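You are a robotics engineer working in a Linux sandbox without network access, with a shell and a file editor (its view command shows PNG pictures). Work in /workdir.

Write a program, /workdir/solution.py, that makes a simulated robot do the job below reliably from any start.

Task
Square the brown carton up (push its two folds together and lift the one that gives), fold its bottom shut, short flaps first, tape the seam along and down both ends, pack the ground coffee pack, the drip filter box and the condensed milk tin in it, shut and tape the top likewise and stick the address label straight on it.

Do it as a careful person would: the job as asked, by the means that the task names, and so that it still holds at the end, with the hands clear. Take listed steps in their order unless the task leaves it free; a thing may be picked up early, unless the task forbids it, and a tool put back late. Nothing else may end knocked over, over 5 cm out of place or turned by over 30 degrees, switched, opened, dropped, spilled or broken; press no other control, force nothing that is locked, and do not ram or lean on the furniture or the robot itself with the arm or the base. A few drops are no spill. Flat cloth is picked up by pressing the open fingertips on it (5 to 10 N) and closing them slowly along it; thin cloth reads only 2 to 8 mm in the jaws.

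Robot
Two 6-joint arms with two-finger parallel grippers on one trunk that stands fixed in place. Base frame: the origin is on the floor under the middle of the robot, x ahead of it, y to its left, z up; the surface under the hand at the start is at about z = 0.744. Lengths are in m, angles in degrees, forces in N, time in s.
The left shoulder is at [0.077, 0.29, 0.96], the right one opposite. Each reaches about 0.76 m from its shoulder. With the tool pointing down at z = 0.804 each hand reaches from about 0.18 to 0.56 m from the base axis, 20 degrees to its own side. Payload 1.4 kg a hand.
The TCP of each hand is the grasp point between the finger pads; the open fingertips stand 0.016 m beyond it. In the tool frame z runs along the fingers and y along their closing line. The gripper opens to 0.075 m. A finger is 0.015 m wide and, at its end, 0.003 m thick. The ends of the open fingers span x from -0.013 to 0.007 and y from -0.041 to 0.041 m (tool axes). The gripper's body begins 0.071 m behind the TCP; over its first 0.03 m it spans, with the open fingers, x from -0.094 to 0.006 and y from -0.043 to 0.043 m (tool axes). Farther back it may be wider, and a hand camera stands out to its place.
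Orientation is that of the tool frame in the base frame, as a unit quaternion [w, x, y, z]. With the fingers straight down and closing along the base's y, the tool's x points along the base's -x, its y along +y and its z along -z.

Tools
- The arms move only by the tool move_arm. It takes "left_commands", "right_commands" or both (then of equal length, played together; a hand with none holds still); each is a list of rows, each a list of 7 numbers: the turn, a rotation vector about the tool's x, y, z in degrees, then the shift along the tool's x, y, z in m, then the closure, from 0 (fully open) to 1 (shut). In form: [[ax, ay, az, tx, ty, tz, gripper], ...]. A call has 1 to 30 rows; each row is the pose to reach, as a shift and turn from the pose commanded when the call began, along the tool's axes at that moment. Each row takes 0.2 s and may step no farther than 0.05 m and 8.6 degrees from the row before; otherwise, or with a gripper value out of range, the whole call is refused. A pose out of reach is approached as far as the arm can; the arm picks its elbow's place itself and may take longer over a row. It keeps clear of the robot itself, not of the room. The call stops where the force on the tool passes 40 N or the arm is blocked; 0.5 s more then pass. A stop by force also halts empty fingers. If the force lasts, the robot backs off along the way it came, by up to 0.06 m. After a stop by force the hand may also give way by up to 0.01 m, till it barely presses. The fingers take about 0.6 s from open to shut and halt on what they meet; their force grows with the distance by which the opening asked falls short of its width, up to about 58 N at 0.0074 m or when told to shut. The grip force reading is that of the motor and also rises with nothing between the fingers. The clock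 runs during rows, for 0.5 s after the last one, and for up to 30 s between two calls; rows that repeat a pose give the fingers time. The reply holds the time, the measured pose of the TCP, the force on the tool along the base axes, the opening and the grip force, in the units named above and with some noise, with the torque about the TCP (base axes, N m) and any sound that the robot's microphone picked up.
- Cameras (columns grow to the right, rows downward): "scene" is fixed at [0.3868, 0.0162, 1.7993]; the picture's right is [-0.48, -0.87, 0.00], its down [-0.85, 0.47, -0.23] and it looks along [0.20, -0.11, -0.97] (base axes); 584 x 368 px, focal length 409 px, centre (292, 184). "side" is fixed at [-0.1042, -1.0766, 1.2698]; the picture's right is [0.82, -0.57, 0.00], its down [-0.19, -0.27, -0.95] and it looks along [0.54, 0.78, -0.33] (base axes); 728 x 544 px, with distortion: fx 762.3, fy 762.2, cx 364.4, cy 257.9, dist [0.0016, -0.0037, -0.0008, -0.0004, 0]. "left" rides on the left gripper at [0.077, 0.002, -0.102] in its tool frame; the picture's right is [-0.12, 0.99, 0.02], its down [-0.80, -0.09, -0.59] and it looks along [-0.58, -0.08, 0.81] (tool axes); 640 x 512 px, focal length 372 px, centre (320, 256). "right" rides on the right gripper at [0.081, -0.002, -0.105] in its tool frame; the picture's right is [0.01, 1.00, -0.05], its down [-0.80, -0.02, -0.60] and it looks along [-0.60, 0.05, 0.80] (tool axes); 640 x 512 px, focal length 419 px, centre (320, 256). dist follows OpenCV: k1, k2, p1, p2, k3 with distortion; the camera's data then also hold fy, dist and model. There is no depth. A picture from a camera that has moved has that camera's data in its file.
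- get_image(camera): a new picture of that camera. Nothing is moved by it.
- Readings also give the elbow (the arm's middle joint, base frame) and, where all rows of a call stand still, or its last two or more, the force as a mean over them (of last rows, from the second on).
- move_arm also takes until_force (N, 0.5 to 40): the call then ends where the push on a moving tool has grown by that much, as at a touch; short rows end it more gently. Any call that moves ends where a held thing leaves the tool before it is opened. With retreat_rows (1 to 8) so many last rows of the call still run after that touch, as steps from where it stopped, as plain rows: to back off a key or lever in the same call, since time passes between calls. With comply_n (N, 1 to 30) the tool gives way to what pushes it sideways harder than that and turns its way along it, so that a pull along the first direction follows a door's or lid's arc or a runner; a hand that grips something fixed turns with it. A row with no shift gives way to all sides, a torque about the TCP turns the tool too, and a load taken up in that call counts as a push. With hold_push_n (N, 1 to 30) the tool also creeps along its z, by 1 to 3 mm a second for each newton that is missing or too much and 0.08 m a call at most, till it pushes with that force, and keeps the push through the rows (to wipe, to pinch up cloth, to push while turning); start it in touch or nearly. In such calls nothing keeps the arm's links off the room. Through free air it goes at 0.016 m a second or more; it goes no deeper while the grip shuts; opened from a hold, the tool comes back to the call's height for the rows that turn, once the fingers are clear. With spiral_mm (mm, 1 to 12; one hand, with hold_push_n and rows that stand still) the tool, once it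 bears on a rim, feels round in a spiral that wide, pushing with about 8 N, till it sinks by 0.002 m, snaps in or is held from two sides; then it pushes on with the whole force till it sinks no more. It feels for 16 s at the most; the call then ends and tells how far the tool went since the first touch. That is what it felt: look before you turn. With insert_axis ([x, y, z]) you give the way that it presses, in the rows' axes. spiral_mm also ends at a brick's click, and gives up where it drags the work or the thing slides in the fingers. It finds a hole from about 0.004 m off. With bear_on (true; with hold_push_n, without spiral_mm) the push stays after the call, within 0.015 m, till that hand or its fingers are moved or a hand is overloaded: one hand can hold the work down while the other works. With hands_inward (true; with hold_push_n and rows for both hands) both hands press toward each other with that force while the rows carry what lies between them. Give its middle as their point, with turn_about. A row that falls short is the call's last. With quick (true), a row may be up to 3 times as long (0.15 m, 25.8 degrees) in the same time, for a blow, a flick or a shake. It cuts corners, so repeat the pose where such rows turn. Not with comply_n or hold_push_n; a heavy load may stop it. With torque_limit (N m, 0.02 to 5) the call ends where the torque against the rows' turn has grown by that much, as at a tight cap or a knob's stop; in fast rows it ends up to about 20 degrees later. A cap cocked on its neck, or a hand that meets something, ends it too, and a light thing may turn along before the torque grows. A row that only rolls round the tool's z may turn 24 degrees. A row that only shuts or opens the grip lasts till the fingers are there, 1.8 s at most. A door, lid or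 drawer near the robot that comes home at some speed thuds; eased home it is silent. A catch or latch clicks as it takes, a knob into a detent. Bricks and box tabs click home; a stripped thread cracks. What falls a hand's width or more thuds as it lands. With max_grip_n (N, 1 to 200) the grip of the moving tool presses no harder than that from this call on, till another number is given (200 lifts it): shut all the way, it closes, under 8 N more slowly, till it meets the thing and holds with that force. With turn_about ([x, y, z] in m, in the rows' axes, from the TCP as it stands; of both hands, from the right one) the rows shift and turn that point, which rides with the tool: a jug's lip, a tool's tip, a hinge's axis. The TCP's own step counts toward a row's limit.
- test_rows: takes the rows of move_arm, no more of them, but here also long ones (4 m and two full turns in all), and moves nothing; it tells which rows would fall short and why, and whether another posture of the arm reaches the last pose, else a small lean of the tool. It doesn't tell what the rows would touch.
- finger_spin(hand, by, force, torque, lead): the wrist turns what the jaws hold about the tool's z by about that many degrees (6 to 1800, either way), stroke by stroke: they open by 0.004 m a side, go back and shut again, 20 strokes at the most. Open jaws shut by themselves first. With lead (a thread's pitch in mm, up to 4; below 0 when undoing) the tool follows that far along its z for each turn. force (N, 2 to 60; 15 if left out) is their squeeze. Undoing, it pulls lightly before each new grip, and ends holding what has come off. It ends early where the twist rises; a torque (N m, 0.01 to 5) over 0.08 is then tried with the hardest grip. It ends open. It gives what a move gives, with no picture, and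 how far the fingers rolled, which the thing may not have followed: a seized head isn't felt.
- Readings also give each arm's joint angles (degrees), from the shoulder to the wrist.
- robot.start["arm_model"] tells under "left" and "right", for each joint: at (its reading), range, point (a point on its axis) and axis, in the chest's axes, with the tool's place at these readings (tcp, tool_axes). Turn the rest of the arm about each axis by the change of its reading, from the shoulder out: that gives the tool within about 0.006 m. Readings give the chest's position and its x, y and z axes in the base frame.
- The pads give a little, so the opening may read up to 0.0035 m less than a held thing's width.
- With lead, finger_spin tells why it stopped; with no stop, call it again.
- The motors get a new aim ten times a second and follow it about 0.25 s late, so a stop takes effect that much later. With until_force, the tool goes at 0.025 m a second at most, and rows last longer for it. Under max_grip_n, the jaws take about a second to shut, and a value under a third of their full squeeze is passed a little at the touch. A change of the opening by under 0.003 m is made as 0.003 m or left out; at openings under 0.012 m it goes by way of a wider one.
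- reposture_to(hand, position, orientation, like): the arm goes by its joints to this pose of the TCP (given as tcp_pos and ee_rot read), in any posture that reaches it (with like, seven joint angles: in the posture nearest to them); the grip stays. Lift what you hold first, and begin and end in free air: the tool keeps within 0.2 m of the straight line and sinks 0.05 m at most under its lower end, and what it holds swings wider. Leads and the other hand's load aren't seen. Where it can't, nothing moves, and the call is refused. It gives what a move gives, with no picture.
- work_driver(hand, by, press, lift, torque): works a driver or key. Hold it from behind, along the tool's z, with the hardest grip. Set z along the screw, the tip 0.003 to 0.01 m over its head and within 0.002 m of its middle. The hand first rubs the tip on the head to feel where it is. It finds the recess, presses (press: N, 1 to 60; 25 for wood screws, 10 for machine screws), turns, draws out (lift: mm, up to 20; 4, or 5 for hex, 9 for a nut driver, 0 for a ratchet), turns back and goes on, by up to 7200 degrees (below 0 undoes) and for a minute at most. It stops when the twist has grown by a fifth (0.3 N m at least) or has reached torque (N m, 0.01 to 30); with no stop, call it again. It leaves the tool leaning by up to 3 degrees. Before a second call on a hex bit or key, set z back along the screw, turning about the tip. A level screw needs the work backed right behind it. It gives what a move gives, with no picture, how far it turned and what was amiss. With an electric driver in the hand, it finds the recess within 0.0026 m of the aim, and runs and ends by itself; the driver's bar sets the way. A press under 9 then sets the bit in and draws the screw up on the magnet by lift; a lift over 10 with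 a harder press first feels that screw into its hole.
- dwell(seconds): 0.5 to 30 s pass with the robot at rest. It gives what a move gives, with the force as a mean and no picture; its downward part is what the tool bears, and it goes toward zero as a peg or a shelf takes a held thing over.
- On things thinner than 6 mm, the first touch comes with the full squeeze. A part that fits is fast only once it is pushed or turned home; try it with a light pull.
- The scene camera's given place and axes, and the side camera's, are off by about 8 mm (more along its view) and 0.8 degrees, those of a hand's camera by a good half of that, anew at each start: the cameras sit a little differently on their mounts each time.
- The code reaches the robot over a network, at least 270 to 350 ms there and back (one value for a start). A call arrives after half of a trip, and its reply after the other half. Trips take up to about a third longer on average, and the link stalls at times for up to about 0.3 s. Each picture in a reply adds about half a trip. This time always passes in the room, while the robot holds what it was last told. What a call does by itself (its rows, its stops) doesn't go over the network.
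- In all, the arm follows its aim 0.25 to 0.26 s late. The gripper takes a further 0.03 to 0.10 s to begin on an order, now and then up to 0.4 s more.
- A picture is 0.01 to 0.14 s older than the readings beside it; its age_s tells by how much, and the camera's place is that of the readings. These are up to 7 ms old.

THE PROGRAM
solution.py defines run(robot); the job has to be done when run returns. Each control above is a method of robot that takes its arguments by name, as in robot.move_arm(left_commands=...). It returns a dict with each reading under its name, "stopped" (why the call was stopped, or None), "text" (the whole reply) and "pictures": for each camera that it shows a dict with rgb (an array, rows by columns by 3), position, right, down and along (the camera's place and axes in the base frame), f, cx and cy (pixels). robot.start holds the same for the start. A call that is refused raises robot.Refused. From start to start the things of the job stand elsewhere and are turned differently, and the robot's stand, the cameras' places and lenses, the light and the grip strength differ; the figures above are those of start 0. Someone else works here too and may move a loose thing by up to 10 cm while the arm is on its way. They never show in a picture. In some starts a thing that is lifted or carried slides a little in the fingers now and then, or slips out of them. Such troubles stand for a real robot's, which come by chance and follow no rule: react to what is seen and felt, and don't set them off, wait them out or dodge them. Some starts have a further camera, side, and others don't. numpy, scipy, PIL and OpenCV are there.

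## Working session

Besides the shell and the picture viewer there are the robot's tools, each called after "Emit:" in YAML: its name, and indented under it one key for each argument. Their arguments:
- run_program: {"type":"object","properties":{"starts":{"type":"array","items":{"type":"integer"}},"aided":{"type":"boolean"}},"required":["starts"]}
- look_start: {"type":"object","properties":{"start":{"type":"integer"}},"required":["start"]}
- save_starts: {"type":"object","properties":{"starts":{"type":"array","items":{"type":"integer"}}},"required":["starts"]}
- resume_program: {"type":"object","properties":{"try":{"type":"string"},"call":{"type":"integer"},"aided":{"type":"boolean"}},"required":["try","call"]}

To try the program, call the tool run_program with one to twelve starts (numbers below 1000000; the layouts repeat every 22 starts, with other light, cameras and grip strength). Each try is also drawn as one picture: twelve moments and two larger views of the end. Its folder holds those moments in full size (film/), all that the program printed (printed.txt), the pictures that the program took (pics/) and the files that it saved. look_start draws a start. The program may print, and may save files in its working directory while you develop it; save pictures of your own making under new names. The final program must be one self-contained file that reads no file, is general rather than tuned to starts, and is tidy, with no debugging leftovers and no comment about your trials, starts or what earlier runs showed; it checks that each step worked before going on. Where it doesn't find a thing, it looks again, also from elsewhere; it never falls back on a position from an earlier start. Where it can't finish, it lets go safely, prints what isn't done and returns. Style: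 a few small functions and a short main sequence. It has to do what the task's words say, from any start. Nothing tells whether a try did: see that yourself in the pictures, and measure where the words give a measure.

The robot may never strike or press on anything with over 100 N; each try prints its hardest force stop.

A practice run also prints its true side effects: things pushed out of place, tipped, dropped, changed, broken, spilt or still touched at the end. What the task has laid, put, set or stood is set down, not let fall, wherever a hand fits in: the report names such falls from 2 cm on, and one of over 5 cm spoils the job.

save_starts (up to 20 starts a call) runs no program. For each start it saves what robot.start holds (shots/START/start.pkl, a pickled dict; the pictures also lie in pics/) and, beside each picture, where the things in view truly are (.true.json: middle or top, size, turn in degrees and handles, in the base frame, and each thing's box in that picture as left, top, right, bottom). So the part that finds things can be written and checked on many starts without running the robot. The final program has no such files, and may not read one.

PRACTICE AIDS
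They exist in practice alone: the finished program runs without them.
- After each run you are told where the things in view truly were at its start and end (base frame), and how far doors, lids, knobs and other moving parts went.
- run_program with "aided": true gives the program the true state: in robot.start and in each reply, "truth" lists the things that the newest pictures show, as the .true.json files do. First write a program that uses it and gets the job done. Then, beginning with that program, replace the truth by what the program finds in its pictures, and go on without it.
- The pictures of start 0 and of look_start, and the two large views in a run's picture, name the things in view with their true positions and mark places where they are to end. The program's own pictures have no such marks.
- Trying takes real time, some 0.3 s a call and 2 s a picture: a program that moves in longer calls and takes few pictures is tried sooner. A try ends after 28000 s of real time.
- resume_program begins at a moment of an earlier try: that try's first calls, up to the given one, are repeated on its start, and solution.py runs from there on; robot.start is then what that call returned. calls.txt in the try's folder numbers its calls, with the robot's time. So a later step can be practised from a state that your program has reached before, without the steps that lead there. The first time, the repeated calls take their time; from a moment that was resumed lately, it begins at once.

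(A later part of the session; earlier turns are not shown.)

```bash
cd /workdir && cat src/e_things.py src/f_cell.py src/h_handling.py
```

```text
# ---------------------------------------------------------------- things and the room between them

class Thing:
    """A box, or an upright cylinder, about the origin of its pose."""

    def __init__(self, pose, size, is_round=False):
        self.pose, self.half, self.is_round = pose, np.array(size) / 2, is_round

    def at(self, frame):
        return Thing(frame @ self.pose, 2 * self.half, self.is_round)

    def corners(self):
        return self.pose(box_corners(*np.outer(self.half, (-1, 1))))

    def foot(self):
        """Points all over its underside."""
        x, y = (np.linspace(-half, half, int(half / 0.016) + 2) for half in self.half[:2])
        return self.pose(np.stack(np.meshgrid(x, y, -self.half[2]), -1).reshape(-1, 3))

    def distances(self, points):
        off = np.abs(self.pose.inverse()(points))
        if self.is_round:
            off = np.linalg.norm(off[..., :2], axis=-1, keepdims=True) * X + off * Z
        return np.linalg.norm(np.maximum(off - self.half, 0), axis=-1)


def clearance(points, things, each=False):
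    distances = np.min([thing.distances(points) for thing in things], 0)
    return distances if each else distances.min()


FLAP, LONG, SHORT = 0.076, 0.179, 0.105  # a flap; the height of the carton's opening with its other end open, and shut
# Besides looks: the grip in N, the hand's place along the carton, its lean (about the carton's x and y),
# and the height over the table below which its wrist or camera would meet the flaps.
Goods = namedtuple("Goods", "colour size grip place lean lowest")
GOODS = {"ground coffee pack": Goods("brown", (0.115, 0.054, 0.046), 15, 0.005, (18, 0, 0), 0.04),
         "drip filter box": Goods("yellow", (0.059, 0.059, 0.066), 10, -0.062, (-13, 2, 0), 0.076),
         "condensed milk tin": Goods("blue", (0.057, 0.057, 0.06), 25, 0.012, (-13, -4, 0), 0.066)}
TRUNK = Thing(Pose((0, 0, 0.88)), (0.3, 0.84, 0.06))
WALL = Thing(Pose((0.2, 0.25, 0.5)), (2, 0.5, 2))
GUN = Thing(Pose((-0.141, 0.05, 0)), (0.307, 0.125, 0.058))
FEEDER = Thing(Pose((0, 0.014, -0.0375)), (0.12, 0.142, 0.075))
LEAFLET = Thing(Pose((0.067, 0, 0.132), turn(27 * Y)), (0.03, 0.45, 0.33))
FLAT = Thing(Pose((0.0755, 0, 0.0065)), (0.373, 0.254, 0.013))
HAND_POINTS = np.concatenate([filled(part, 7) for part in hand_solids(Pose(), OPENING)])
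HAND_POINTS = HAND_POINTS[np.unique(HAND_POINTS // 0.012, axis=0, return_index=True)[1]]


# ---------------------------------------------------------------- the workplace

MAP_STEP = 0.006
PARK = {"left": np.array([2, -35, 100, 80, 90, 0.0]), "right": np.array([-20, -35, 100, 80, 90, 0.0])}


class Cell:
    """The robot and what it knows of its workplace."""

    def __init__(self, robot):
        self.robot = robot
        self.arms = self.left, self.right = Arm(robot, "left"), Arm(robot, "right")
        self.left.pair = self.right.pair = self.arms
        self.scene_error = np.zeros(6)
        self.random = np.random.default_rng(0)  # for places to look from
        self.table = 0.74
        self.carton = None
        self.tones = {}  # by camera
        self.pictures = []  # of the last survey
        self.things = {}  # what stands on the table, by name
        self.fixtures = [TRUNK]  # what the arms themselves have to keep clear of
        self.edge = self.free = None  # the table's front edge, and the distance to what else lies on it
        self.missed = Pose()  # where a close look last failed to show a thing
        self.stations = {}  # where the carton and the gun are to be, by step
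        self.slant = {"front": 0, "back": 0}  # how far the long flaps lean in when let go

    @property
    def idle(self):
        return [arm for arm in self.arms if not arm.busy]

    def park(self, *arms):
        move({arm: arm.swing(PARK[arm.side]) for arm in arms or self.arms})
        for arm in arms or self.arms:
            arm.resync()

    def look(self, arm=None):
        """A picture from an arm's camera, or else from the scene camera, with the arms masked."""
        if arm:
            picture = arm.look()
            solids = arm_solids(arm)[:3] + arm_solids(self.left if arm is self.right else self.right)
        else:
            picture = Picture(self.robot.get_image(camera="scene")["pictures"]["scene"])
            picture.pose = picture.told.nudged(self.scene_error)
            solids = arm_solids(self.left) + arm_solids(self.right)
        picture.hidden = picture.cover([*solids, TRUNK.corners()], 3)
        picture.shades -= self.tones.get(arm, 0)
        return picture

    def survey(self, point):
        """Pictures of a place from the scene camera and from the idle hands, drawn back."""
        move({arm: [*arm.swing(arm.facing(point)), OPEN] for arm in self.idle})
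        self.pictures = [self.look(arm) for arm in (None, *self.idle)]
        return self.pictures

    def doubt(self, name, pose):
        """A last look has not shown a thing at its pose: stops, unless it was found there anew after such a look."""
        missed, self.missed = self.missed, pose
        expect(missed.distance(pose)[0] < 0.01, f"the {name} has been moved")

    def room(self, points):
        """How far points are from the loose things that are no part of the job."""
        cells = np.moveaxis((points - ground_grid(0, 1)[0, 0])[..., :2] / MAP_STEP, -1, 0)
        return ndimage.map_coordinates(self.free, cells, order=1)

    def inboard(self, points):
        """How far points are inside the table's front edge."""
        return self.edge.inverse()(points)[..., 0]

    def obstacles(self, *but):
        return self.fixtures + [thing for name, thing in self.things.items() if name not in but]


@contextmanager
def holding(arm):
    """Meanwhile the arm is left where it is, on the carton."""
    arm.busy = True
    try:
        yield
    finally:
        arm.busy = False


def calibrate(cell):
    """Finds the flat carton and, with it as a target, the errors of the arms and cameras."""
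    cell.left.error, cell.right.error = np.zeros((2, 17))
    cell.tones = {}
    cell.park()
    scene = cell.look()
    carton = find_flat(scene, cell.table)
    scene_matches = match_flat(scene, carton, (6, 4, 3), (15, 1))
    views, tips = {}, {}
    for arm in cell.arms:
        pictures = []
        for q in [arm.facing(carton.p), *viewpoints(arm, carton, 9, cell.random), arm.facing(carton.p + 0.2 * arm.sign * -Y)]:
            with suppress(Stopped):
                arm.go(*arm.swing(q), OPEN, OPEN)
            pictures.append(cell.look(arm))
        cell.park(arm)
        tips[arm] = find_fingertips(arm, pictures)
        for picture in pictures:
            picture.hidden = cv2.dilate(picture.hidden, np.ones((31, 31)))
        matched = [(picture, match_flat(picture, carton, (70, 45, 25, 12, 6, 4, 3), (20, 4))) for picture in pictures]
        views[arm] = [view for view in matched if len(view[1][0]) > 45]
        expect(len(views[arm]) > 3, "the hand cameras did not make out the carton")
    cell.carton, cell.scene_error = fit_errors(cell.arms, views, tips, (scene, scene_matches), carton)
    cell.table = cell.carton.p[2]
    cell.tones = {arm: tone_of([picture for picture, _ in views[arm]], cell.carton) for arm in cell.arms}
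    cell.tones[None] = tone_of([scene], cell.carton)
    cell.things["carton"] = FLAT.at(cell.carton)


def front_edge(pictures, middle):
    """The line, as a pose with x inward, along which the dark floor gives way to the lighter, bluer table."""
    tabletops = [np.where((np.abs(picture.shades[..., 0]) > 0.25) | (picture.hidden > 0), np.nan,
                          picture.shades[..., 2].clip(-0.6, 0.2) - 2 * picture.shades[..., 0]) for picture in pictures]
    grid, best = np.mgrid[-0.36:-0.05:0.005, -0.6:0.6:0.01, 0:1].T[0], (-np.inf,)
    for yaw in range(-60, 61):
        frame = level(*middle, yaw)
        views = np.concatenate([picture.sample(top, frame(grid)) for picture, top in zip(pictures, tabletops)])
        steps = np.nansum((views[:, 4:] - views[:, :-4]).clip(-0.3, 0.3), 0)
        best = max(best, (steps.max(), yaw, grid[0, steps.argmax() + 3, 0]))
    return level(*middle, best[1]) @ Pose(best[2] * X)


def side_wall(pictures, edge):
    """The wall at the table's left end, where the table gives way to a warmer grey."""
    grid = np.mgrid[0.02:0.5:0.01, 0.46:0.86:0.01, 0:1].T[0]
    warmth = np.nanmedian(np.hstack([picture.sample(np.where(picture.hidden, np.nan, picture.shades[..., 0]), edge(grid))
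                                     for picture in pictures]), 1)
    return WALL.at(edge @ Pose(grid[np.nan_to_num(warmth[4:] - warmth[:-4]).argmax() + 1, 0, 1] * Y))


def map_table(cell):
    """Finds the table's front edge, the wall, the leaflet and the loose things that have to be kept clear of."""
    grid = ground_grid(cell.table, MAP_STEP)
    pictures = cell.survey(np.array([0.35, -0.6, cell.table])) + cell.survey(np.array([0.45, 0.13, cell.table]))[1:]
    views = [picture.sample(np.where(picture.hidden[..., None], np.nan, picture.shades), grid) for picture in pictures]
    warm, lime, _ = np.where(np.isnan(views[0]), views[2], views[0]).transpose(2, 0, 1)
    coloured = (grid[..., 1] < -0.4) & ((warm > 0.6) & (lime > 0.12) | (warm < -0.22))
    cell.free = ndimage.distance_transform_edt(~ndimage.binary_opening(coloured, np.ones((4, 4)))) * MAP_STEP
    cell.edge = front_edge(pictures, cell.carton(FLAT_MIDDLE * X))
    cell.fixtures = [TRUNK, side_wall(pictures, cell.edge)]
    leaflet, _, quality = match(pictures, leaflet_shape, [[cell.edge @ place for place in places((0.3, 0.55, 0.05), (-0.4, 0.4, 0.05), 0, (0, 1))]])
    SEEN("leaflet", leaflet @ Pose(0.0965 * X), (), quality)
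    if quality > 0.2:
        cell.fixtures.append(LEAFLET.at(leaflet))


# ---------------------------------------------------------------- picking and placing

HOVER = Pose(-0.045 * Z)


def best_of(candidates, *merits):
    """The candidate whose lowest merit is highest, and that merit; cheap merits come first."""
    best, highest = None, -np.inf
    for lowest, candidate in sorted(((merits[0](entry), entry) for entry in candidates), key=lambda pair: -pair[0]):
        for merit in merits[1:]:
            if lowest > highest:
                lowest = min(lowest, merit(candidate))
        if lowest > highest:
            best, highest = candidate, lowest
    return best, highest


def places(xs, ys, z, yaws):
    return [level(x, y, z, yaw) for x in np.arange(*xs) for y in np.arange(*ys) for yaw in range(*yaws)]


def reach_merit(cell, arm, *poses):
    """Above 0 where the arm can take these poses, clear of the trunk and the leaflet; 1 with room to spare."""
    reach = arm.margin(*poses) / 12 - 0.2
    if reach < 0:
        return reach
    return min(reach, clearance(np.concatenate([arm_beads(arm, pose) for pose in poses]), cell.fixtures) / 0.02 - 1.6, 1)


def grip_merit(cell, arm, pose, obstacles):
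    """Above 0 where the open hand can come down to this pose; 1 where it has room and reach to spare."""
    reach = reach_merit(cell, arm, pose, pose @ HOVER)
    return reach if reach < 0 else min(reach, clearance(pose(HAND_POINTS), obstacles) / 0.015 - 0.2)


def pick(cell, arm, name, shape, pose, grip, force):
    """Takes hold of a thing after a last look from close by; returns the thing's pose."""
    arm.fly(arm.eased(pose @ grip + 0.2 * Z), OPEN, arm.eased(pose @ grip @ HOVER + 0.06 * Z))
    shift = arm.settle(pose @ grip @ HOVER)
    picture = cell.look(arm)
    depth = picture.pose.inverse()(pose.p)[2]
    nearer = [thing.corners() for thing in cell.obstacles(name) if picture.pose.inverse()(thing.pose.p)[2] < depth]
    seen, _, quality = match(without([picture], *nearer), shape, [[pose]])
    CLOSE(pose, seen, quality)
    if quality < 0.3 or (seen @ grip).distance(pose @ grip)[0] > 0.02:
        cell.doubt(name, pose)
        seen = pose
    elif seen.distance(pose)[1] > 10:
        seen = pose + ((seen @ grip).p - (pose @ grip).p)
    arm.go(seen @ grip @ Pose(-0.04 * Z) + shift, seen @ grip + shift, speed=0.05)
    arm.jaws(SHUT, max_grip_n=force)
    expect(0.012 < arm.gap < 0.07, "the grip missed")
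    arm.origin = arm.aim
    return seen


def let_go(arm):
    arm.origin, arm.load = None, Arm.load
    if arm.gap > EMPTY:
        arm.jaws(OPEN)
    arm.go(arm.eased(arm.aim @ HOVER), arm.eased(arm.aim @ HOVER + 0.12 * Z))


def lift(arm, rise):
    arm.go(*[arm.eased(arm.aim + share * rise * Z) for share in (0.2, 0.6, 1)], speed=0.1)


def set_down(arm, pose, over):
    """Carries what the arm holds to a tool pose, passing that high over it."""
    lift(arm, max(pose.p[2] + over - arm.aim.p[2], 0))
    arm.fly(arm.eased(pose + over * Z), speed=0.13)
    arm.go(arm.eased(pose + 0.025 * Z), speed=0.1)
    arm.go(pose, speed=0.04)
    let_go(arm)


def retreat(cell):
    """Has the idle hands put back what they hold and rise clear."""
    for arm in cell.idle[::-1] * 2:
        with suppress(Stopped):
            if arm.origin:
                set_down(arm, arm.origin, 0.21)
            elif arm.aim.p[2] < cell.table + 0.26:
                if arm is cell.left and cell.slant["front"] > 50:
                    lift(arm, 0.07)  # straight up, or the rising flaps would take the carton along
                let_go(arm)


def insist(step, cell, *args, tries=7):
    """Repeats a step till it tells that it is done, drawing back whenever it is stopped."""
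    reason = "it did not work"
    for _ in range(tries):
        try:
            if done := step(cell, *args):
                return done
        except Stopped as stop:
            reason = stop
            NOTE("STOPPED", step.__name__, stop)
            retreat(cell)
            if any(arm.origin for arm in cell.idle):
                break
    raise Failed(reason)


def top_grips(thing, leans, offsets=(0,)):
    """Ways to hold a thing by its top, in its own frame, for each lean along and across the jaws."""
    spins = [spin for spin in range(0, 360, 30 if thing.is_round else 90)
             if thing.is_round or thing.half[1 - spin % 180 // 90] < max(0.033, thing.half[:2].min() + 0.002)]
    return [Pose(turn(spin * Z) @ [off, 0, thing.half[2] - 0.007], turn(spin * Z) @ turn(across * X) @ turn(along * Y) @ DOWN)
            for off in offsets for spin in spins for along, across in leans]


def pick_goods(cell, arm, name, grip):
    thing = cell.things[name]
    parts = [(colour, corners - thing.half * Z, weight)
             for colour, corners, weight in goods_shape(GOODS[name].colour)(*2 * thing.half)]
    cell.park(cell.left if arm is cell.right else cell.right)
    pick(cell, arm, name, lambda: parts, thing.pose, grip, GOODS[name].grip)


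def plan_shift(cell, name, wish):
    """An arm, its grip and a free place of high `wish` to which it can bring one of the goods."""
    thing, obstacles = cell.things[name], cell.obstacles(name)
    foot = thing.pose.inverse()(thing.foot())

    def merit(place):
        points = place(foot)
        room = min(cell.inboard(points).min() / 0.035 - 0.2, cell.room(points).min() / 0.03 - 1,
                   clearance(points, obstacles) / 0.02 - 0.5)
        return min(room, wish(place)) if room > 0 else room

    free = places((0.26, 0.7, 0.025), (-0.3, 0.3, 0.025), thing.pose.p[2], (0, 180, 20))
    free = sorted(((merit(place), place) for place in free), key=lambda pair: -pair[0])[:60]
    free += [(merit, place @ level(0, 0, 0, 180)) for merit, place in free]
    leans = [(along, across) for along in (0, 12, -12, 24, -24, 36, -36) for across in (0, 8, -8, 16, -16)]
    best = (0, None, None, None)
    for arm in cell.arms:
        for grip in top_grips(thing, leans, (0, 0.025, -0.025) if thing.half.max() > 0.045 else (0,)):
            upright = grip.R[2, 2] ** 2 * (1 - 2 * abs(grip.R[2, 1])) * (1 - 15 * np.hypot(*grip.p[:2]))
            first = grip_merit(cell, arm, thing.pose @ grip, obstacles)
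            for merit, place in free:
                if min(first, merit) * upright > best[0]:
                    merit = min(first, merit, grip_merit(cell, arm, place @ grip, obstacles)) * upright
                    best = max(best, (merit, arm, grip, place), key=lambda entry: entry[0])
    return best[1:]


def shift_goods(cell, name, wish):
    """Tries to move one of the goods to a place of high `wish`; tells whether there was a way to."""
    arm, grip, place = plan_shift(cell, name, wish)
    if arm:
        pick_goods(cell, arm, name, grip)
        set_down(arm, place @ grip, 0.1)
        cell.things[name].pose = place
    return bool(arm)


def gun_grip(way, lean=22):
    """The hand on the gun's handle, its camera toward the nose (1) or away from it (-1)."""
    return Pose((-0.2 if lean > 15 else -0.208, 0.032, -0.004), axes(turn(-lean * Y) @ -Z, way * X))


GUN_GRIPS = [gun_grip(way, lean) for lean in (22, 10, 34, 0) for way in (1, -1)]


def carrying_grip(cell, gun, goal):
    """The grip that serves best at two poses of the gun, and its merit."""
    return best_of(GUN_GRIPS, lambda grip: min(grip_merit(cell, cell.right, pose @ grip, cell.obstacles("gun")) for pose in (gun, goal)))


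def take_gun(cell, gun, grip):
    """Grips the gun with the right hand; returns the hand's pose in the gun's frame."""
    arm = cell.right
    held = pick(cell, arm, "gun", gun_shape, gun, grip, 200).inverse() @ arm.pose
    held.p[1] = grip.p[1]
    arm.load = (5.6, held.inverse()([-0.1, 0.05, 0]))
    return held


def bring_gun(cell, station):
    """Lays the gun at one of its stations; returns its pose once it is seen to lie there."""
    gun, goal = find_gun(cell), cell.stations[station]
    if GUN.at(gun).pose.is_near(GUN.at(goal).pose, 0.022, 10):
        return gun
    set_down(cell.right, goal @ take_gun(cell, gun, carrying_grip(cell, gun, goal)[0]), 0.06)
    return None


def plan_gun_rest(cell, gun, zones):
    """A place out of the zones, if possible its own, at which the gun can be taken for taping."""
    foot, middle = GUN.foot(), GUN.at(gun).pose
    foot = foot[(foot[:, 0] > -0.17) | (np.abs(foot[:, 1] - 0.032) < 0.02)]

    def room(place):
        points = place(foot)
        metres, degrees = middle.distance(GUN.at(place).pose)
        return min(cell.inboard(points).min() / 0.03, cell.room(points).min() / 0.03 - 0.3,
                   clearance(points, zones + cell.fixtures) / 0.04, 1 if place is gun else 0.8 - metres - degrees / 900)

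    rests = places((0, 0.62, 0.025), (-0.8, -0.38, 0.025), gun.p[2], (-180, 180, 10))
    slack = max(0.7 - carrying_grip(cell, gun, gun)[1], 0)
    return best_of([gun] + [place @ GUN.pose.inverse() for place in rests], room,
                   lambda place: grip_merit(cell, cell.right, place @ GUN_GRIPS[0], cell.fixtures + zones),
                   lambda place: carrying_grip(cell, gun, place)[1] + slack)
```

```bash
cd /workdir && cat dev/r2.py && cat src/k_tape.py src/n_main.py
```

```text
from p2 import *
import re,os
for run in ['083_start101','083_start123','085_start145','085_start167','083_start100','085_start159']:
    run='/workdir/runs/'+run
    L=open(run+'/log.txt').read(); m=re.search(r'MARK cleared.*\n(?:.*\n)*?.*SEEN carton.*\n#(\d+)(.*)',L)
    c=pickle.loads(pickle.load(open(f'{run}/st/state_{m[1]}.pkl','rb'))['cell']); a=c.right
    print(run[-3:],m[2][:120],'shift',I(a.error[8:11]),'joff',I(a.error[:6]))
    for spot in [(0.18,0),(.16,.02),(.14,.04),(.12,.04),(.10,.04),(.08,.04),(.16,.09)]:
        o=[]
        for h in (0,.03,.06,.14):
            p=fingering(a,c.carton(np.r_[spot,.014+h])); o.append(f'{a.margin(p):.0f}/{1000*clearance(arm_beads(a,p),c.fixtures):.0f}')
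        print('   ',spot,I(p.p*1000),*o,I(a.joints(p)))
# ---------------------------------------------------------------- taping

ROLLER = 0.0125
END, TOP = 0.1118, 0.002  # the shut carton's outer faces
SHIFTS = np.mgrid[-40:41, -60:61].reshape(2, -1).T


def rolling(cell, held, x, z, facing, lean, force=0, off=0.0, aside=0.0):
    """The aim that presses the roller on the point (x, z) of a face turned `facing` degrees from the top."""
    normal = turn(facing * Y) @ Z
    gun = Pose([x, aside, z] + (ROLLER + off) * normal, turn(-lean * Y) @ axes(-Y, -Z))
    return cell.right.pressing(cell.carton @ gun @ held, -force * cell.carton.R @ normal, held.inverse().p)


def shifted(picture, image, points):
    """The image's mean where it should show these points, for each of the SHIFTS in pixels."""
    return ndimage.map_coordinates(image, (picture.project(points) + SHIFTS[:, None]).T[::-1], order=1).mean(0)


def sight_roller(cell, held):
    """The gun droops in the jaws; returns the hand's pose on it as the left camera shows the roller over the seam."""
    cell.right.go(rolling(cell, held, END, TOP, 0, 15, off=0.035))
    picture, box, gun = cell.look(cell.left), cell.carton, cell.right.pose @ held.inverse()
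    card, tape = (partial(shifted, picture, likeness(picture, colour)) for colour in ("card", "tape"))
    steps = (np.gradient(picture.shades[..., 2], axis=1) / 0.03).clip(-1, 1) * (1 - cv2.dilate(picture.hidden, np.ones((9, 9))))
    line = np.max([np.abs(shifted(picture, steps, box(np.linspace((-0.1, skew, TOP), (0.08, 0, TOP), 40))))
                   for skew in np.linspace(-0.008, 0.008, 17)], 0)
    across, near = np.linspace(-0.022, 0.022, 12), np.r_[0.002, 0.005, 0.008]
    seam = (card(box(box_corners((END,), across, TOP - near))) - card(box(box_corners((END,), across, TOP + near)))
            + 2 * line - (((SHIFTS + (10, 20)) / (40, 80)) ** 2).sum(1))
    roller = (tape(gun(box_corners((-0.02, -0.01, 0, 0.005, 0.01), (0,), across))) - tape(gun(box_corners((0.015, 0.02), (0,), across)))
              - tape(gun(box_corners((-0.01, 0, 0.01), (0,), np.r_[-0.023 - near, 0.023 + near]))))
    expect(roller.max() > 1.5, "the gun has slid in the fingers")
    pixels = SHIFTS[roller.argmax()] - SHIFTS[seam.argmax()]
    along, _, aside = gun.R.T @ picture.pose.R[:, :2] @ pixels * picture.pose.inverse()(gun.p)[2] / picture.f
    NOTE("sight", along, aside, SHIFTS[seam.argmax()], SHIFTS[roller.argmax()], float(roller.max()))
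    return Pose(held.p - along * X, turn(np.degrees(aside / -held.p[0]) * Y) @ held.R)


def tape_seam(cell, held):
    """Rolls tape up the right end, along the seam and down the left end, while the left hand holds the carton."""
    (left, right), box, at = cell.arms, cell.carton, partial(rolling, cell, held)

    def roller():
        return box.inverse()((right.pose @ held.inverse()).p)

    def feel(x, z, facing, lean):
        """Sets the roller on a face; returns how far before its expected place that was met."""
        right.go(at(x, z, facing, lean), at(x, z, facing, lean, 6), speed=0.035)
        NOTE("feel", facing, (1000 * roller()).round())
        return np.clip((roller() - [x, 0, z]) @ turn(facing * Y) @ Z - ROLLER, -0.012, 0.003)

    right.go(at(END, 0.03, 90, 15, off=0.03), at(END, -0.07, 90, 15, off=0.025), speed=0.1)
    off = feel(END, -0.07, 90, 15)
    SNAP('i')
    right.go(at(END, -0.07, 90, 15, 6, off), at(END, -0.012, 90, 15, 6, off),
             *[at(END, TOP, facing, 15, 1, off * facing / 90) for facing in (90, 60, 30, 0)], speed=0.035)
    off = feel(END - 0.008, TOP, 0, 15)
    right.go(at(END - 0.01, TOP, 0, 15, 7, off), at(0.025, TOP, 0, 5, 7, off), speed=0.035)
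    SNAP('j')
    expect(roller()[0] < 0.052, "the gun's roller is caught")
    hold = box @ placing(POINT, np.array([-0.06, 0.055, TOP]), axes(turn(-52 * Z) @ turn(-68 * Y) @ -Z, -Z))
    left.go(*stroke(box, PRESS_TILT, (-0.04, 0.004), (-0.07, 0.03)), SHUT, hold + 0.03 * Z, speed=0.1)
    left.go(hold, left.pressing(hold, -15 * Z), speed=0.05)
    SNAP('k')
    right.go(at(-0.04, TOP, 0, 35, 7, off, 0.006), at(0.01 - END, TOP, 0, 52, 7, off, 0.009), speed=0.035, spin=20)
    SNAP('l')
    expect(roller()[0] < 0.035 - END, "the gun's roller is caught")
    right.go(at(-END, TOP, 0, 53, 3, aside=0.005), at(-END - 0.03, TOP, 0, 53), at(-END, -0.028, -90, 53, off=0.018), speed=0.035)
    off = feel(-END, -0.028, -90, 53)
    right.go(at(-END, -0.028, -90, 53, 5, off), at(-END, -0.07, -90, 53, 5, off), speed=0.035)
    SNAP('n')
    right.go(at(-END, -0.072, -90, 45, 4, off), at(-END, -0.072, -90, 40), speed=0.05, spin=15)
    right.go(at(-END, -0.06, -90, 35, off=0.04), at(-END, 0.06, -90, 25, off=0.06), speed=0.08, spin=20)
    SNAP('o')
    left.go(hold, hold + 0.04 * Z + 0.05 * box.R[:, 1])
    cell.park(left)


def run_gun(cell, held):
    """Tapes the seam and, however that went, brings the gun out the way it came in."""
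    right, outside = cell.right, rolling(cell, held, END, 0.06, 90, 15, off=0.08)
    right.fly(outside)
    try:
        held = cell.held = sight_roller(cell, held)
        tape_seam(cell, held)
    finally:
        x = cell.carton.inverse()((right.pose @ held.inverse()).p)[0]
        right.go(rolling(cell, held, x, TOP, 0, 20, off=0.05), rolling(cell, held, 0.1, TOP, 0, 15, off=0.07), outside)


def is_taped(cell):
    """Whether the hand cameras show tape, warmer than the card beside it, along the seam and down both ends."""
    along, across = np.meshgrid(np.r_[-0.158, -0.14, -0.1:0.11:0.02, 0.14, 0.158], (-0.042, -0.012, 0.012, 0.042))
    points = cell.carton(np.stack([along.clip(-END, END), across, TOP - (np.abs(along) - END).clip(0)], -1))
    pictures = [cell.look(cell.left)]
    view = cell.carton @ Pose((0.18, -0.058, 0.07), turn(-40 * Z) @ axes(-Z, X))
    cell.right.fly(cell.right.eased(view + 0.04 * Z), cell.right.eased(view))
    pictures.append(cell.look(cell.right))
    lift(cell.right, 0.04)
    contrast = [-0.5, 0.5, 0.5, -0.5] @ np.where(along < 0.07, *(picture.sample(picture.shades[..., 0], points) for picture in pictures))
    NOTE("tape", (100 * contrast).round())
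    return not (contrast < 0.08).any()


def holds_shut(cell):
    """Whether the left fingers straddle the seam and their camera shows no flap standing up beside them."""
    picture = cell.look(cell.left)
    beside = cell.carton([box_corners((-0.1,), (0.035 * side, 0.05 * side), (0.04, 0.05)) for side in (-1, 1)])
    return (abs(cell.carton.inverse()(cell.left.pose(POINT))[1]) < 0.02
            and not (picture.sample(likeness(picture, "card"), beside) > 0).all(1).any())


def fetch_gun(cell, depth):
    """Takes up the gun for taping; returns the hand's pose on it."""
    held = take_gun(cell, insist(bring_gun, cell, "gun rest"), GUN_GRIPS[0])
    lift(cell.right, depth + 0.06)
    return held


def shut_and_tape(cell, end, depth):
    """Shuts and tapes the upper end of the carton; tells whether it is seen to be taped."""
    shape = carton_shape(depth, 90, 90)
    shut(cell, end, depth)
    MARK('shut_' + end)
    with holding(cell.left):
        locate_carton(cell, shape)
        NOTE("press", (1000 * cell.carton.inverse()(cell.left.pose(POINT))).round())
        expect(holds_shut(cell), "the hand does not hold both long flaps")
        held = insist(fetch_gun, cell, depth)
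    bear_down(cell)
    run_gun(cell, held)
    set_down(cell.right, cell.stations["gun rest"] @ held, depth + 0.06)
    locate_carton(cell, shape)
    expect(is_taped(cell), "the tape has gaps")
    cell.slant = {"front": 0, "back": 0}
    return True


# ---------------------------------------------------------------- the job

def clear_away(cell, name, zones):
    """Moves one of the goods out of the zones; tells whether it needs no moving, or cannot be moved."""
    thing = find_goods(cell, name)
    foot = thing.pose.inverse()(thing.foot())
    return clearance(thing.foot(), zones) > 0.008 or not shift_goods(cell, name, lambda place: min(
        clearance(place(foot), zones) / 0.03 - 0.3, 1.3 - 2 * np.linalg.norm(place.p[:2] - [0.4, 0.1])))


def look_around(cell):
    calibrate(cell)
    MARK('cal')
    map_table(cell)
    find_label(cell)
    for name in GOODS:
        find_goods(cell, name)
    cell.stations["gun home"] = find_gun(cell)
    return True


def make_room(cell):
    """Clears the middle of the table and slides the flat carton there."""
    zones = plan_stations(cell)
    squaring = [zone.at(level(0.43, -0.13, cell.table, -95)) for zone in (FLAT, SQUARING_HANDS)]
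    cell.stations["gun rest"], _ = plan_gun_rest(cell, cell.stations["gun home"], [*zones, *squaring, cell.things["carton"]])
    insist(bring_gun, cell, "gun rest")
    flat, _ = plan_squaring(cell)
    zones += squaring_zones(cell, flat)
    for name in GOODS:
        if clearance(cell.things[name].foot(), zones) < 0.008:
            insist(clear_away, cell, name, zones)
    MARK('cleared')
    return insist(drag_flat, cell, flat)


def make_way(cell):
    """Slides the parcel off the gun's own place; tells whether that is free."""
    shape, home = carton_shape(SHORT, 90, 90), GUN.at(cell.stations["gun home"])
    locate_carton(cell, shape)
    if clearance(cell.things["carton"].foot(), [home]) > 0.03:
        return True
    goal, _ = best_of(places((0.34, 0.48, 0.02), (-0.22, 0, 0.02), cell.table, (-100, -60, 10)),
                      lambda foot: min(clearance(FOOTPRINT.at(foot).foot(), [home, *cell.obstacles("carton")]) / 0.07,
                                       cell.inboard(foot.p) / 0.09, 1.2 - np.linalg.norm((foot.p - cell.carton.p)[:2])),
                      lambda foot: clasp_merit(cell, foot, (0, 0.08, 0.03, 0)))
    shove(cell, goal, 0, 0.075, shape)
    return False


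def job():
    """The steps in their order: what each does, its function and its arguments."""
    return [("finding the things", look_around),
            ("making room", make_room),
            ("squaring the carton up", square_up, cycle((0.0105, 0.009, 0.0115))),
            ("standing it on its top", stand_up, "fold bottom", LONG),
            ("shutting and taping its bottom", shut_and_tape, "bottom", LONG),
            ("laying it down", tip_over),
            ("standing it on its bottom", stand_up, "pack", SHORT),
            *[(f"packing the {name}", pack, name) for name in GOODS],
            ("shutting and taping its top", shut_and_tape, "top", SHORT),
            ("sticking the label on", stick_label),
            ("freeing the tape gun's place", make_way),
            ("putting the tape gun back", bring_gun, "gun home")]


def run(robot):
    cell, steps = Cell(robot), job()
    try:
        while steps:
            _, step, *args = steps[0]
            insist(step, cell, *args)
            del steps[0]
    except (Failed, robot.Refused) as trouble:
        print(f"Not done: {', '.join(step[0] for step in steps)} ({trouble}).")
        retreat(cell)
    with suppress(Stopped):
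        cell.park()
```

```bash
cd /workdir && cat src/c_pictures.py src/g_seeing.py
```

```text
# ---------------------------------------------------------------- pictures

class Picture:
    """A picture with its camera: `told` is the pose in its data, `pose` the corrected one."""

    def __init__(self, data):
        self.rgb = cv2.GaussianBlur(np.float32(data["rgb"]), (0, 0), 0.8) + 4
        R = Rotation.from_matrix(np.stack([data["right"], data["down"], data["along"]], 1)).as_matrix()
        self.told = self.pose = Pose(data["position"], R)
        self.f, self.centre = data["f"], np.array([data["cx"], data["cy"]]) - 0.5
        self.hidden = np.zeros(self.rgb.shape[:2], np.uint8)
        self.shades = np.log(self.rgb) @ np.float32([[1, -0.5, 0], [0, 1, 1], [-1, -0.5, 0]])  # warm, lime, light

    def project(self, points, pose=None):
        seen = (pose or self.pose).inverse()(points)
        return seen[..., :2] / np.maximum(seen[..., 2:], 0.02) * self.f + self.centre

    def rays(self, pixels):
        """Directions, in the camera's axes, through these pixels."""
        flat = (np.asarray(pixels) - self.centre) / self.f
        return np.concatenate([flat, np.ones_like(flat[..., :1])], -1)

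    def sample(self, image, points):
        """The image's values where it shows a grid of points; nan outside the picture."""
        pixels = np.float32(self.project(points))
        return cv2.remap(np.float32(image), pixels[..., 0], pixels[..., 1], cv2.INTER_LINEAR, borderValue=[np.nan] * 3)

    def cover(self, solids, grow=0):
        """Mask of what convex solids, each given by its corners, cover in the picture."""
        mask = np.zeros(self.rgb.shape[:2], np.uint8)
        for corners in solids:
            points = filled(corners, 9)
            points = points[self.pose.inverse()(points)[:, 2] > 0.02]
            if len(points):
                cv2.fillConvexPoly(mask, cv2.convexHull(np.int32(self.project(points).round())), 1)
        return cv2.dilate(mask, np.ones((2 * grow + 1,) * 2))

    def tints(self):
        """Warmth (red over blue) and greenness of each pixel, against the grey of the room."""
        warm, lime, _ = self.shades.transpose(2, 0, 1)
        grey = warm < np.percentile(warm, 10) + 0.25
        return warm - np.median(warm[grey]), lime - np.median(lime[grey])

    def cardness(self):
        """High on brown card, low on grey; nan on strong colours and behind the arms."""
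        warm, lime = self.tints()
        vivid = np.uint8((warm > 0.95) | (lime > 0.2) | (lime < -0.12))
        vivid = cv2.dilate(cv2.morphologyEx(vivid, cv2.MORPH_OPEN, np.ones((5, 5))), np.ones((7, 7)))
        return np.where(vivid | self.hidden, np.nan, self.rgb[..., 0] * (1 - np.exp(-warm)))


def without(pictures, *solids):
    """The pictures with these solids masked."""
    for picture in pictures:
        picture.hidden |= picture.cover(solids)
    return pictures


def find_edges(picture, image, points, along, outward, reach):
    """Pixels within `reach` of a model's edge points where the image falls most steeply outward."""
    at = picture.project(points)
    tangent = picture.project(points + 1e-3 * along) - at
    normal = np.c_[tangent[:, 1], -tangent[:, 0]] / np.linalg.norm(tangent, axis=1)[:, None]
    normal *= np.sign((normal * (picture.project(points + 1e-3 * outward) - at)).sum(1))[:, None]
    steps = np.arange(-reach, reach + 0.1, 0.5)
    lines = at[:, None] + normal[:, None] * steps[:, None]
    values = ndimage.map_coordinates(image, [lines[..., 1], lines[..., 0]], order=1, cval=np.nan)
    fall = np.nan_to_num(values[:, :-2] - values[:, 2:])
    best = np.clip(fall.argmax(1), 1, fall.shape[1] - 2)
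    before, peak, after = (fall[np.arange(len(at)), best + k] for k in (-1, 0, 1))
    found = (peak > 3) & (before > 0) & (after > 0) & (peak >= np.maximum(before, after))
    offset = steps[best + 1] + 0.25 * (before - after) / np.minimum(before - 2 * peak + after, -1e-6)
    return found, (at + normal * offset[:, None])[found], normal[found]


def hand_solids(pose, gap):
    """The fingers, body and camera of a hand as convex solids."""
    half = gap / 2
    finger = np.r_[box_corners((-0.013, 0.007), (half, half + 0.004), (TIP,)),
                   box_corners((-0.075, 0.007), (half, half + 0.034), (-0.071,))]
    return [pose(part) for part in (finger, finger * [1, -1, 1],
                                    box_corners((-0.094, 0.007), (-0.05, 0.05), (-0.071, -0.1)),
                                    box_corners((-0.08, -0.008), (-0.036, 0.036), (-0.1, -0.2)),
                                    box_corners((-0.02, 0.08), (-0.009, 0.009), (-0.11, -0.132)),
                                    box_corners((0.07, 0.105), (-0.016, 0.016), (-0.098, -0.135)))]


def arm_solids(arm):
    _, places, directions = arm.chain(arm.joints(arm.pose))
    places[5] -= 0.075 * arm.sign * directions[4]  # the wrist's motor stands out
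    cube = box_corners(*[(-0.04, 0.04)] * 3)
    return hand_solids(arm.pose, arm.gap) + [np.r_[a + cube, b + cube] for a, b in zip(places[1:], places[2:])]


def arm_beads(arm, pose):
    """Points along the middle of the forearm, the wrist and the hand's body."""
    _, places, directions = arm.chain(arm.joints(pose))
    return np.r_[np.linspace(places[2], places[3], 5), [places[4], places[4] - 0.075 * arm.sign * directions[4]],
                 pose(np.r_[box_corners((-0.078, -0.03), (-0.035, 0.035), (-0.085,)), [(0.09, 0, -0.117)]])]


def ground_grid(z, step=0.003):
    """Points of the level plane at height z over the whole workplace."""
    x, y = np.meshgrid(np.arange(0.0, 0.95, step), np.arange(-0.9, 0.55, step), indexing="ij")
    return np.stack([x, y, np.full_like(x, z)], -1)


# ---------------------------------------------------------------- finding things

# Lowest and highest shades: warmth against the table's, greenness and lightness against the card's.
COLOURS = {"card": ((0.3, -0.09, -1.6), (1.2, 0.11, 0.8)),
           "yellow": ((0.5, 0.09, -1.2), (9, 9, 9)),
           "tape": ((0.9, -0.05, -9), (9, 9, 0)),
           "brown": ((0.17, -0.25, -9), (1.2, -0.03, 9)),
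           "red": ((0.45, -9, -9), (9, -0.24, 9)),
           "blue": ((-9, -9, -1.9), (-0.17, 9, 0)),
           "metal": ((0.07, -0.12, -1.0), (0.36, 0.06, 9)),
           "dark": ((-0.4, -9, -9), (0.25, 9, -0.4)),
           "paper": ((0.04, -0.15, 0.13), (0.4, 0.1, 9)),
           "white": ((-0.1, -0.15, 0.2), (0.33, 0.08, 9))}
SOFTNESS = np.float32([0.1, 0.03, 0.12])


def likeness(picture, colour):
    """From 1 on this colour to -1 on grey; about 0 on other colours and behind the arms."""
    if colour == "tin":
        return np.maximum(likeness(picture, "blue"), likeness(picture, "metal"))
    low, high = np.float32(COLOURS[colour])
    like = (np.minimum(picture.shades - low, high - picture.shades) / SOFTNESS).min(2)
    like = np.clip(like, np.where(picture.shades[..., 0] > 0.35, -0.25, -1), 1)
    if colour == "card":
        like = np.maximum(like, 1.5 * ndimage.binary_fill_holes(ndimage.binary_closing(like > 0, iterations=3)) - 1)
    return cv2.morphologyEx(np.float32(like), cv2.MORPH_CLOSE, np.ones((3, 3))) * (1 - picture.hidden)


def running_sum(image):
    return np.pad(image, 1).cumsum(1)


def sum_within(sums, pixels):
    """Sum of an image, given by its running sums, over the convex hull of these pixels."""
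    a = cv2.convexHull(np.float32(pixels))[:, 0]
    b = np.roll(a, 1, 0)
    top, bottom = np.clip([a[:, 1].min(), a[:, 1].max()], -1, len(sums))
    rows = top + (bottom - top) * np.arange(0.5, 60)[:, None] / 60
    share = (rows - a[:, 1]) / (b[:, 1] - a[:, 1] + 1e-6)
    columns = a[:, 0] + share * (b[:, 0] - a[:, 0])
    beside = 1e9 * (np.abs(share - 0.5) > 0.5) * (1 + np.abs(columns))
    ends = np.c_[(columns + beside).min(1), (columns - beside).max(1)]
    values = ndimage.map_coordinates(sums, [rows.repeat(2, 1) + 1, np.clip(ends + 0.5, 0, 9999)], order=1, mode="nearest")
    return (values[:, 1] - values[:, 0]).mean() * (bottom - top)


def match(pictures, shape, guesses, form=(), leeway=()):
    """Slides a shape over the table, from the best of each group of guesses, till it covers most of its colours.

    `shape(*form)` lists convex parts as (colour, corners, weight). Returns pose, form and quality (1 at best).
    """
    sums = [{colour: running_sum(likeness(picture, colour)) for colour, _, _ in shape(*form)} for picture in pictures]

    def area(guess, pose, form, sums=sums):
        parts = [(colour, pose(corners), weight, guess(corners.mean(0))) for colour, corners, weight in shape(*form)]
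        return sum(weight * sum_within(table[colour], picture.project(corners))
                   * ((middle - picture.pose.p) @ picture.pose.R[:, 2] / picture.f) ** 2
                   for picture, table in zip(pictures, sums) for colour, corners, weight, middle in parts)

    def refine(guess):
        def varied(x):
            return Pose(guess.p + np.r_[x[:2], 0] / 100, turn(6 * x[2] * Z) @ guess.R), form + x[3:] * leeway

        x = np.zeros(3 + len(form))
        for step in (1.5, -0.4):
            x = minimize(lambda x: sum(x[3:] ** 2 + (x[3:] / 2) ** 8) - 1e4 * area(guess, *varied(x)), x, method="Nelder-Mead",
                         options=dict(initial_simplex=np.r_[[x], x + step * np.eye(len(x))], xatol=0.03, fatol=0.05)).x
        return varied(x)

    starts = [max(group, key=lambda guess: area(guess, guess, form)) for group in guesses]
    pose, form = max(map(refine, starts), key=lambda fit: area(fit[0], *fit))
    seen = [dict.fromkeys(sums[0], running_sum(1.0 - picture.hidden)) for picture in pictures]
    return pose, form, area(pose, pose, form) / (area(pose, pose, form, seen) + 5e-4)


def spots(pictures, colour, z, mark, allowed, yaws):
    """Level poses at height z that have their point `mark` where most of a colour shows."""
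    grid = ground_grid(z + mark[2], MAP_STEP)
    votes = sum(np.nan_to_num(picture.sample(likeness(picture, colour).clip(0), grid)) for picture in pictures)
    votes = np.where(allowed(grid), ndimage.gaussian_filter(votes, 0.017 / MAP_STEP), -9)
    peaks = (votes == ndimage.maximum_filter(votes, 9)) & (votes >= min(votes.max(), 0.4 * votes.max()))
    return [[level(*place, yaw) @ Pose(-mark) for yaw in yaws] for place in grid[peaks][np.argsort(-votes[peaks])[:4]]]


HUB = np.array([-0.105, 0.059, 0.027])
RING = np.array([turn(angle * Z) @ X for angle in range(0, 360, 20)])


def goods_shape(colour):
    """Shape of a box of one colour, or of the blue tin, standing on its frame's origin."""
    def box(length, width, height):
        return [(colour, box_corners((-0.5, 0.5), (-0.5, 0.5), (0, 1)) * [length, width, height], 1)]

    def tin(length, _, height):
        lid = RING * length / 2 + height * Z
        return [("tin", np.r_[lid, lid * [1, 1, 0]], 1), (colour, np.r_[lid, lid * [1, 1, 0.25]], 0.5), (colour, lid, -0.5)]

    return tin if colour == "blue" else box


def gun_shape():
    """The tape gun's frame lies in its roller: x from the handle to the nose, y to the side of the roll."""
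    return [("red", RING * 0.036 + HUB, 1),
            ("red", box_corners((-0.294, -0.175), (0.021, 0.043), (-0.015, 0.015)), 1)]


def label_shape():
    """The white label on its dark feeder."""
    label = box_corners((-0.038, 0.038), (-0.057, 0.057), (0,))
    return [("white", label, 1), ("dark", label, -0.4),
            ("dark", np.r_[label, box_corners((-0.052, 0.052), (-0.03, 0.08), (-0.07, -0.005))], 0.4)]


def leaflet_shape():
    """The leaning sheet, and the bare table before it."""
    return [("paper", np.array([(x, y, z) for x, z in ((0, 0), end) for y in (-0.21, 0.21)]), weight)
            for end, weight in (((0.134, 0.265), 1), ((-0.06, 0), -1))]


def flat_shape(_=0.0):
    return [("card", box_corners((-0.109, 0.26), (-0.125, 0.125), (0.003, 0.011)), 1)]


def carton_shape(depth, front=0, back=0):
    """Shape, by its skew, of the carton that reaches `depth` under its opening and whose long flaps lean in."""
    rims = [(side * (0.077 - FLAP * np.sin(np.radians(angle))), FLAP * np.cos(np.radians(angle)))
            for side, angle in ((-1, front), (1, back))]
    corners = np.r_[box_corners((-0.112, 0.112), (-0.077, 0.077), (-depth, 0.002)), [(x, *rim) for x in (-0.11, 0.11) for rim in rims]]
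    play = 4 if depth == LONG and not back else 1.2
    return lambda skew=0.0: [("card", (corners + 0.075 * Y) @ [X, turn(-play * (1.5 + skew) * Z) @ Y, Z] - 0.075 * Y, 1)]


def on_table(cell, points):
    """Whether points lie over the table, and neither at nor behind the leaflet."""
    before = points[..., None, :] - np.arange(0, 0.3, 0.05)[:, None] * cell.edge.R[:, 0]
    return (cell.inboard(points) > 0) & (clearance(before, cell.fixtures, each=True).min(-1) > 0.03)


def seek(cell, name, place, finder):
    """Surveys a place, and then from other postures, till the finder makes the thing out."""
    for shift in ((0, 0, 0), (0.1, 0.15, 0), (-0.1, -0.15, 0), (0, 0.3, 0), (0, -0.3, 0)):
        found = finder(cell.survey(np.add(place, shift)))
        if found:
            return found
    raise Failed(f"the {name} was not found")


def find_goods(cell, name):
    """Finds one of the goods on the table and notes it down."""
    colour, size = GOODS[name].colour, GOODS[name].size
    others = cell.obstacles(*GOODS)

    def allowed(grid):
        return ((np.hypot(grid[..., 0] - 0.42, grid[..., 1]) < 0.5) & (cell.room(grid) > 0.02) & on_table(cell, grid)
                & (clearance(grid - 0.025 * Z, others, each=True) > 0.012))

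    def finder(pictures):
        if colour == "blue":
            pictures = without(pictures, cell.things["feeder"].corners())
        guesses = spots(pictures, colour, cell.table, 0.03 * Z, allowed, range(0, 180, 20))
        pose, form, quality = match(pictures, goods_shape(colour), guesses, size, 0.008)
        SEEN(name, pose, form, quality)
        return quality > 0.17 and Thing(pose + form[2] / 2 * Z, form[[0, 0, 2]] if colour == "blue" else form, colour == "blue")

    place = cell.things[name].pose.p if name in cell.things else (0.45, 0.13, cell.table)
    cell.things[name] = seek(cell, name, place, finder)
    return cell.things[name]


def find_gun(cell):
    def finder(pictures):
        guesses = spots(pictures, "red", cell.table + 0.029, HUB, lambda grid: grid[..., 1] < 0.1, range(0, 360, 10))
        pose, _, quality = match(pictures, gun_shape, guesses)
        SEEN("red tape gun", pose @ Pose((-0.141, 0.05, 0)), (), quality)
        return quality > 0.45 and pose

    gun = seek(cell, "tape gun", cell.things["gun"].pose.p if "gun" in cell.things else (0.42, -0.48, cell.table), finder)
    cell.things["gun"] = GUN.at(gun)
    return gun


def find_label(cell):
    """The label on its feeder; its y axis points away from the free end."""
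    def finder(pictures):
        guesses = spots(pictures, "white", cell.table + 0.075, 0 * Z,
                        lambda grid: on_table(cell, grid) & (grid[..., 1] < 0.4), range(-170, 0, 20))
        pose, _, quality = match(pictures, label_shape, guesses)
        SEEN("address label", pose, (), quality)
        return quality > 0.45 and pose

    label = seek(cell, "label", cell.things["feeder"].pose.p if "feeder" in cell.things else (0.6, 0.1, cell.table), finder)
    cell.things["feeder"] = FEEDER.at(label)
    return label


def without_gun(cell, pictures):
    """The pictures with the gun's tape, which looks like card, masked."""
    gun = cell.things["gun"].pose @ GUN.pose.inverse()
    roll = (RING[:, None] * 0.058 + [HUB, HUB * [1, 1, -1]]).reshape(-1, 3)
    return without(pictures, gun(roll), gun(box_corners((-0.06, 0.02), (-0.015, 0.05), (-0.025, 0.025))))


def find_carton(cell, shape, *guesses, least=0.68):
    """Looks for the carton in one shape, where it was or else near the guesses; notes its pose if it is there."""
    guesses = [[Pose(guess.p + shift, turn(yaw * Z) @ guess.R) for yaw in (-20, 0, 20)
                for shift in box_corners((-0.07, 0, 0.07), (-0.07, 0, 0.07), (0,))] for guess in guesses or [cell.carton]]
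    pose, skew, quality = match(without_gun(cell, cell.survey(cell.carton.p)), shape, guesses, (0.0,), 1.0)
    SEEN("carton", pose, skew, quality)
    if quality > least:
        corners = shape()[0][1]
        cell.carton, cell.things["carton"] = pose, Thing(pose @ Pose((corners.min(0) + corners.max(0)) / 2), np.ptp(corners, axis=0))
    return quality > least


def locate_carton(cell, shape, *guesses):
    expect(find_carton(cell, shape, *guesses, least=0.45), "the carton does not look as it should")


def locate_turned(cell, depth, *guesses):
    """Finds the carton and returns the tilt of its mouth: its top is dark at 0 degrees, plain at 90 and taped at 180."""
    locate_carton(cell, carton_shape(depth), *guesses)
    box = cell.things["carton"]
    foot = level(*box.pose.p[:2], cell.table, heading(cell.carton.R[:, 0]))
    top = foot(np.mgrid[-0.08:0.09:0.02, -0.04:0.05:0.01, 0:1].T[0] + np.ptp(box.corners()[:, 2]) * Z)
    stripes = np.array([picture.sample(picture.shades, top).mean(1) for picture in cell.pictures])
    tilt = 0 if np.nanmean(stripes[..., 2]) < -0.27 else 180 if np.nanmax(np.ptp(stripes[..., 0], axis=1)) > 0.25 else 90
    if abs(cell.carton.R[2, 2] - turn(tilt * X)[2, 2]) > 0.5:
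        height = 0.077 if tilt == 90 else (FLAP + depth) / 2
        locate_carton(cell, carton_shape(depth), foot @ placing((FLAP - depth) / 2 * Z, height * Z, turn(tilt * X)))
    return tilt


def expect_unmoved(cell, shape):
    """Checks that the scene camera still shows the carton where it was found."""
    pose, _, quality = match(without_gun(cell, [cell.look()]), shape, [[cell.carton]])
    CLOSE(cell.carton, pose, quality)
    if pose.distance(cell.carton)[0] > 0.022:
        cell.doubt("carton", cell.carton)
```

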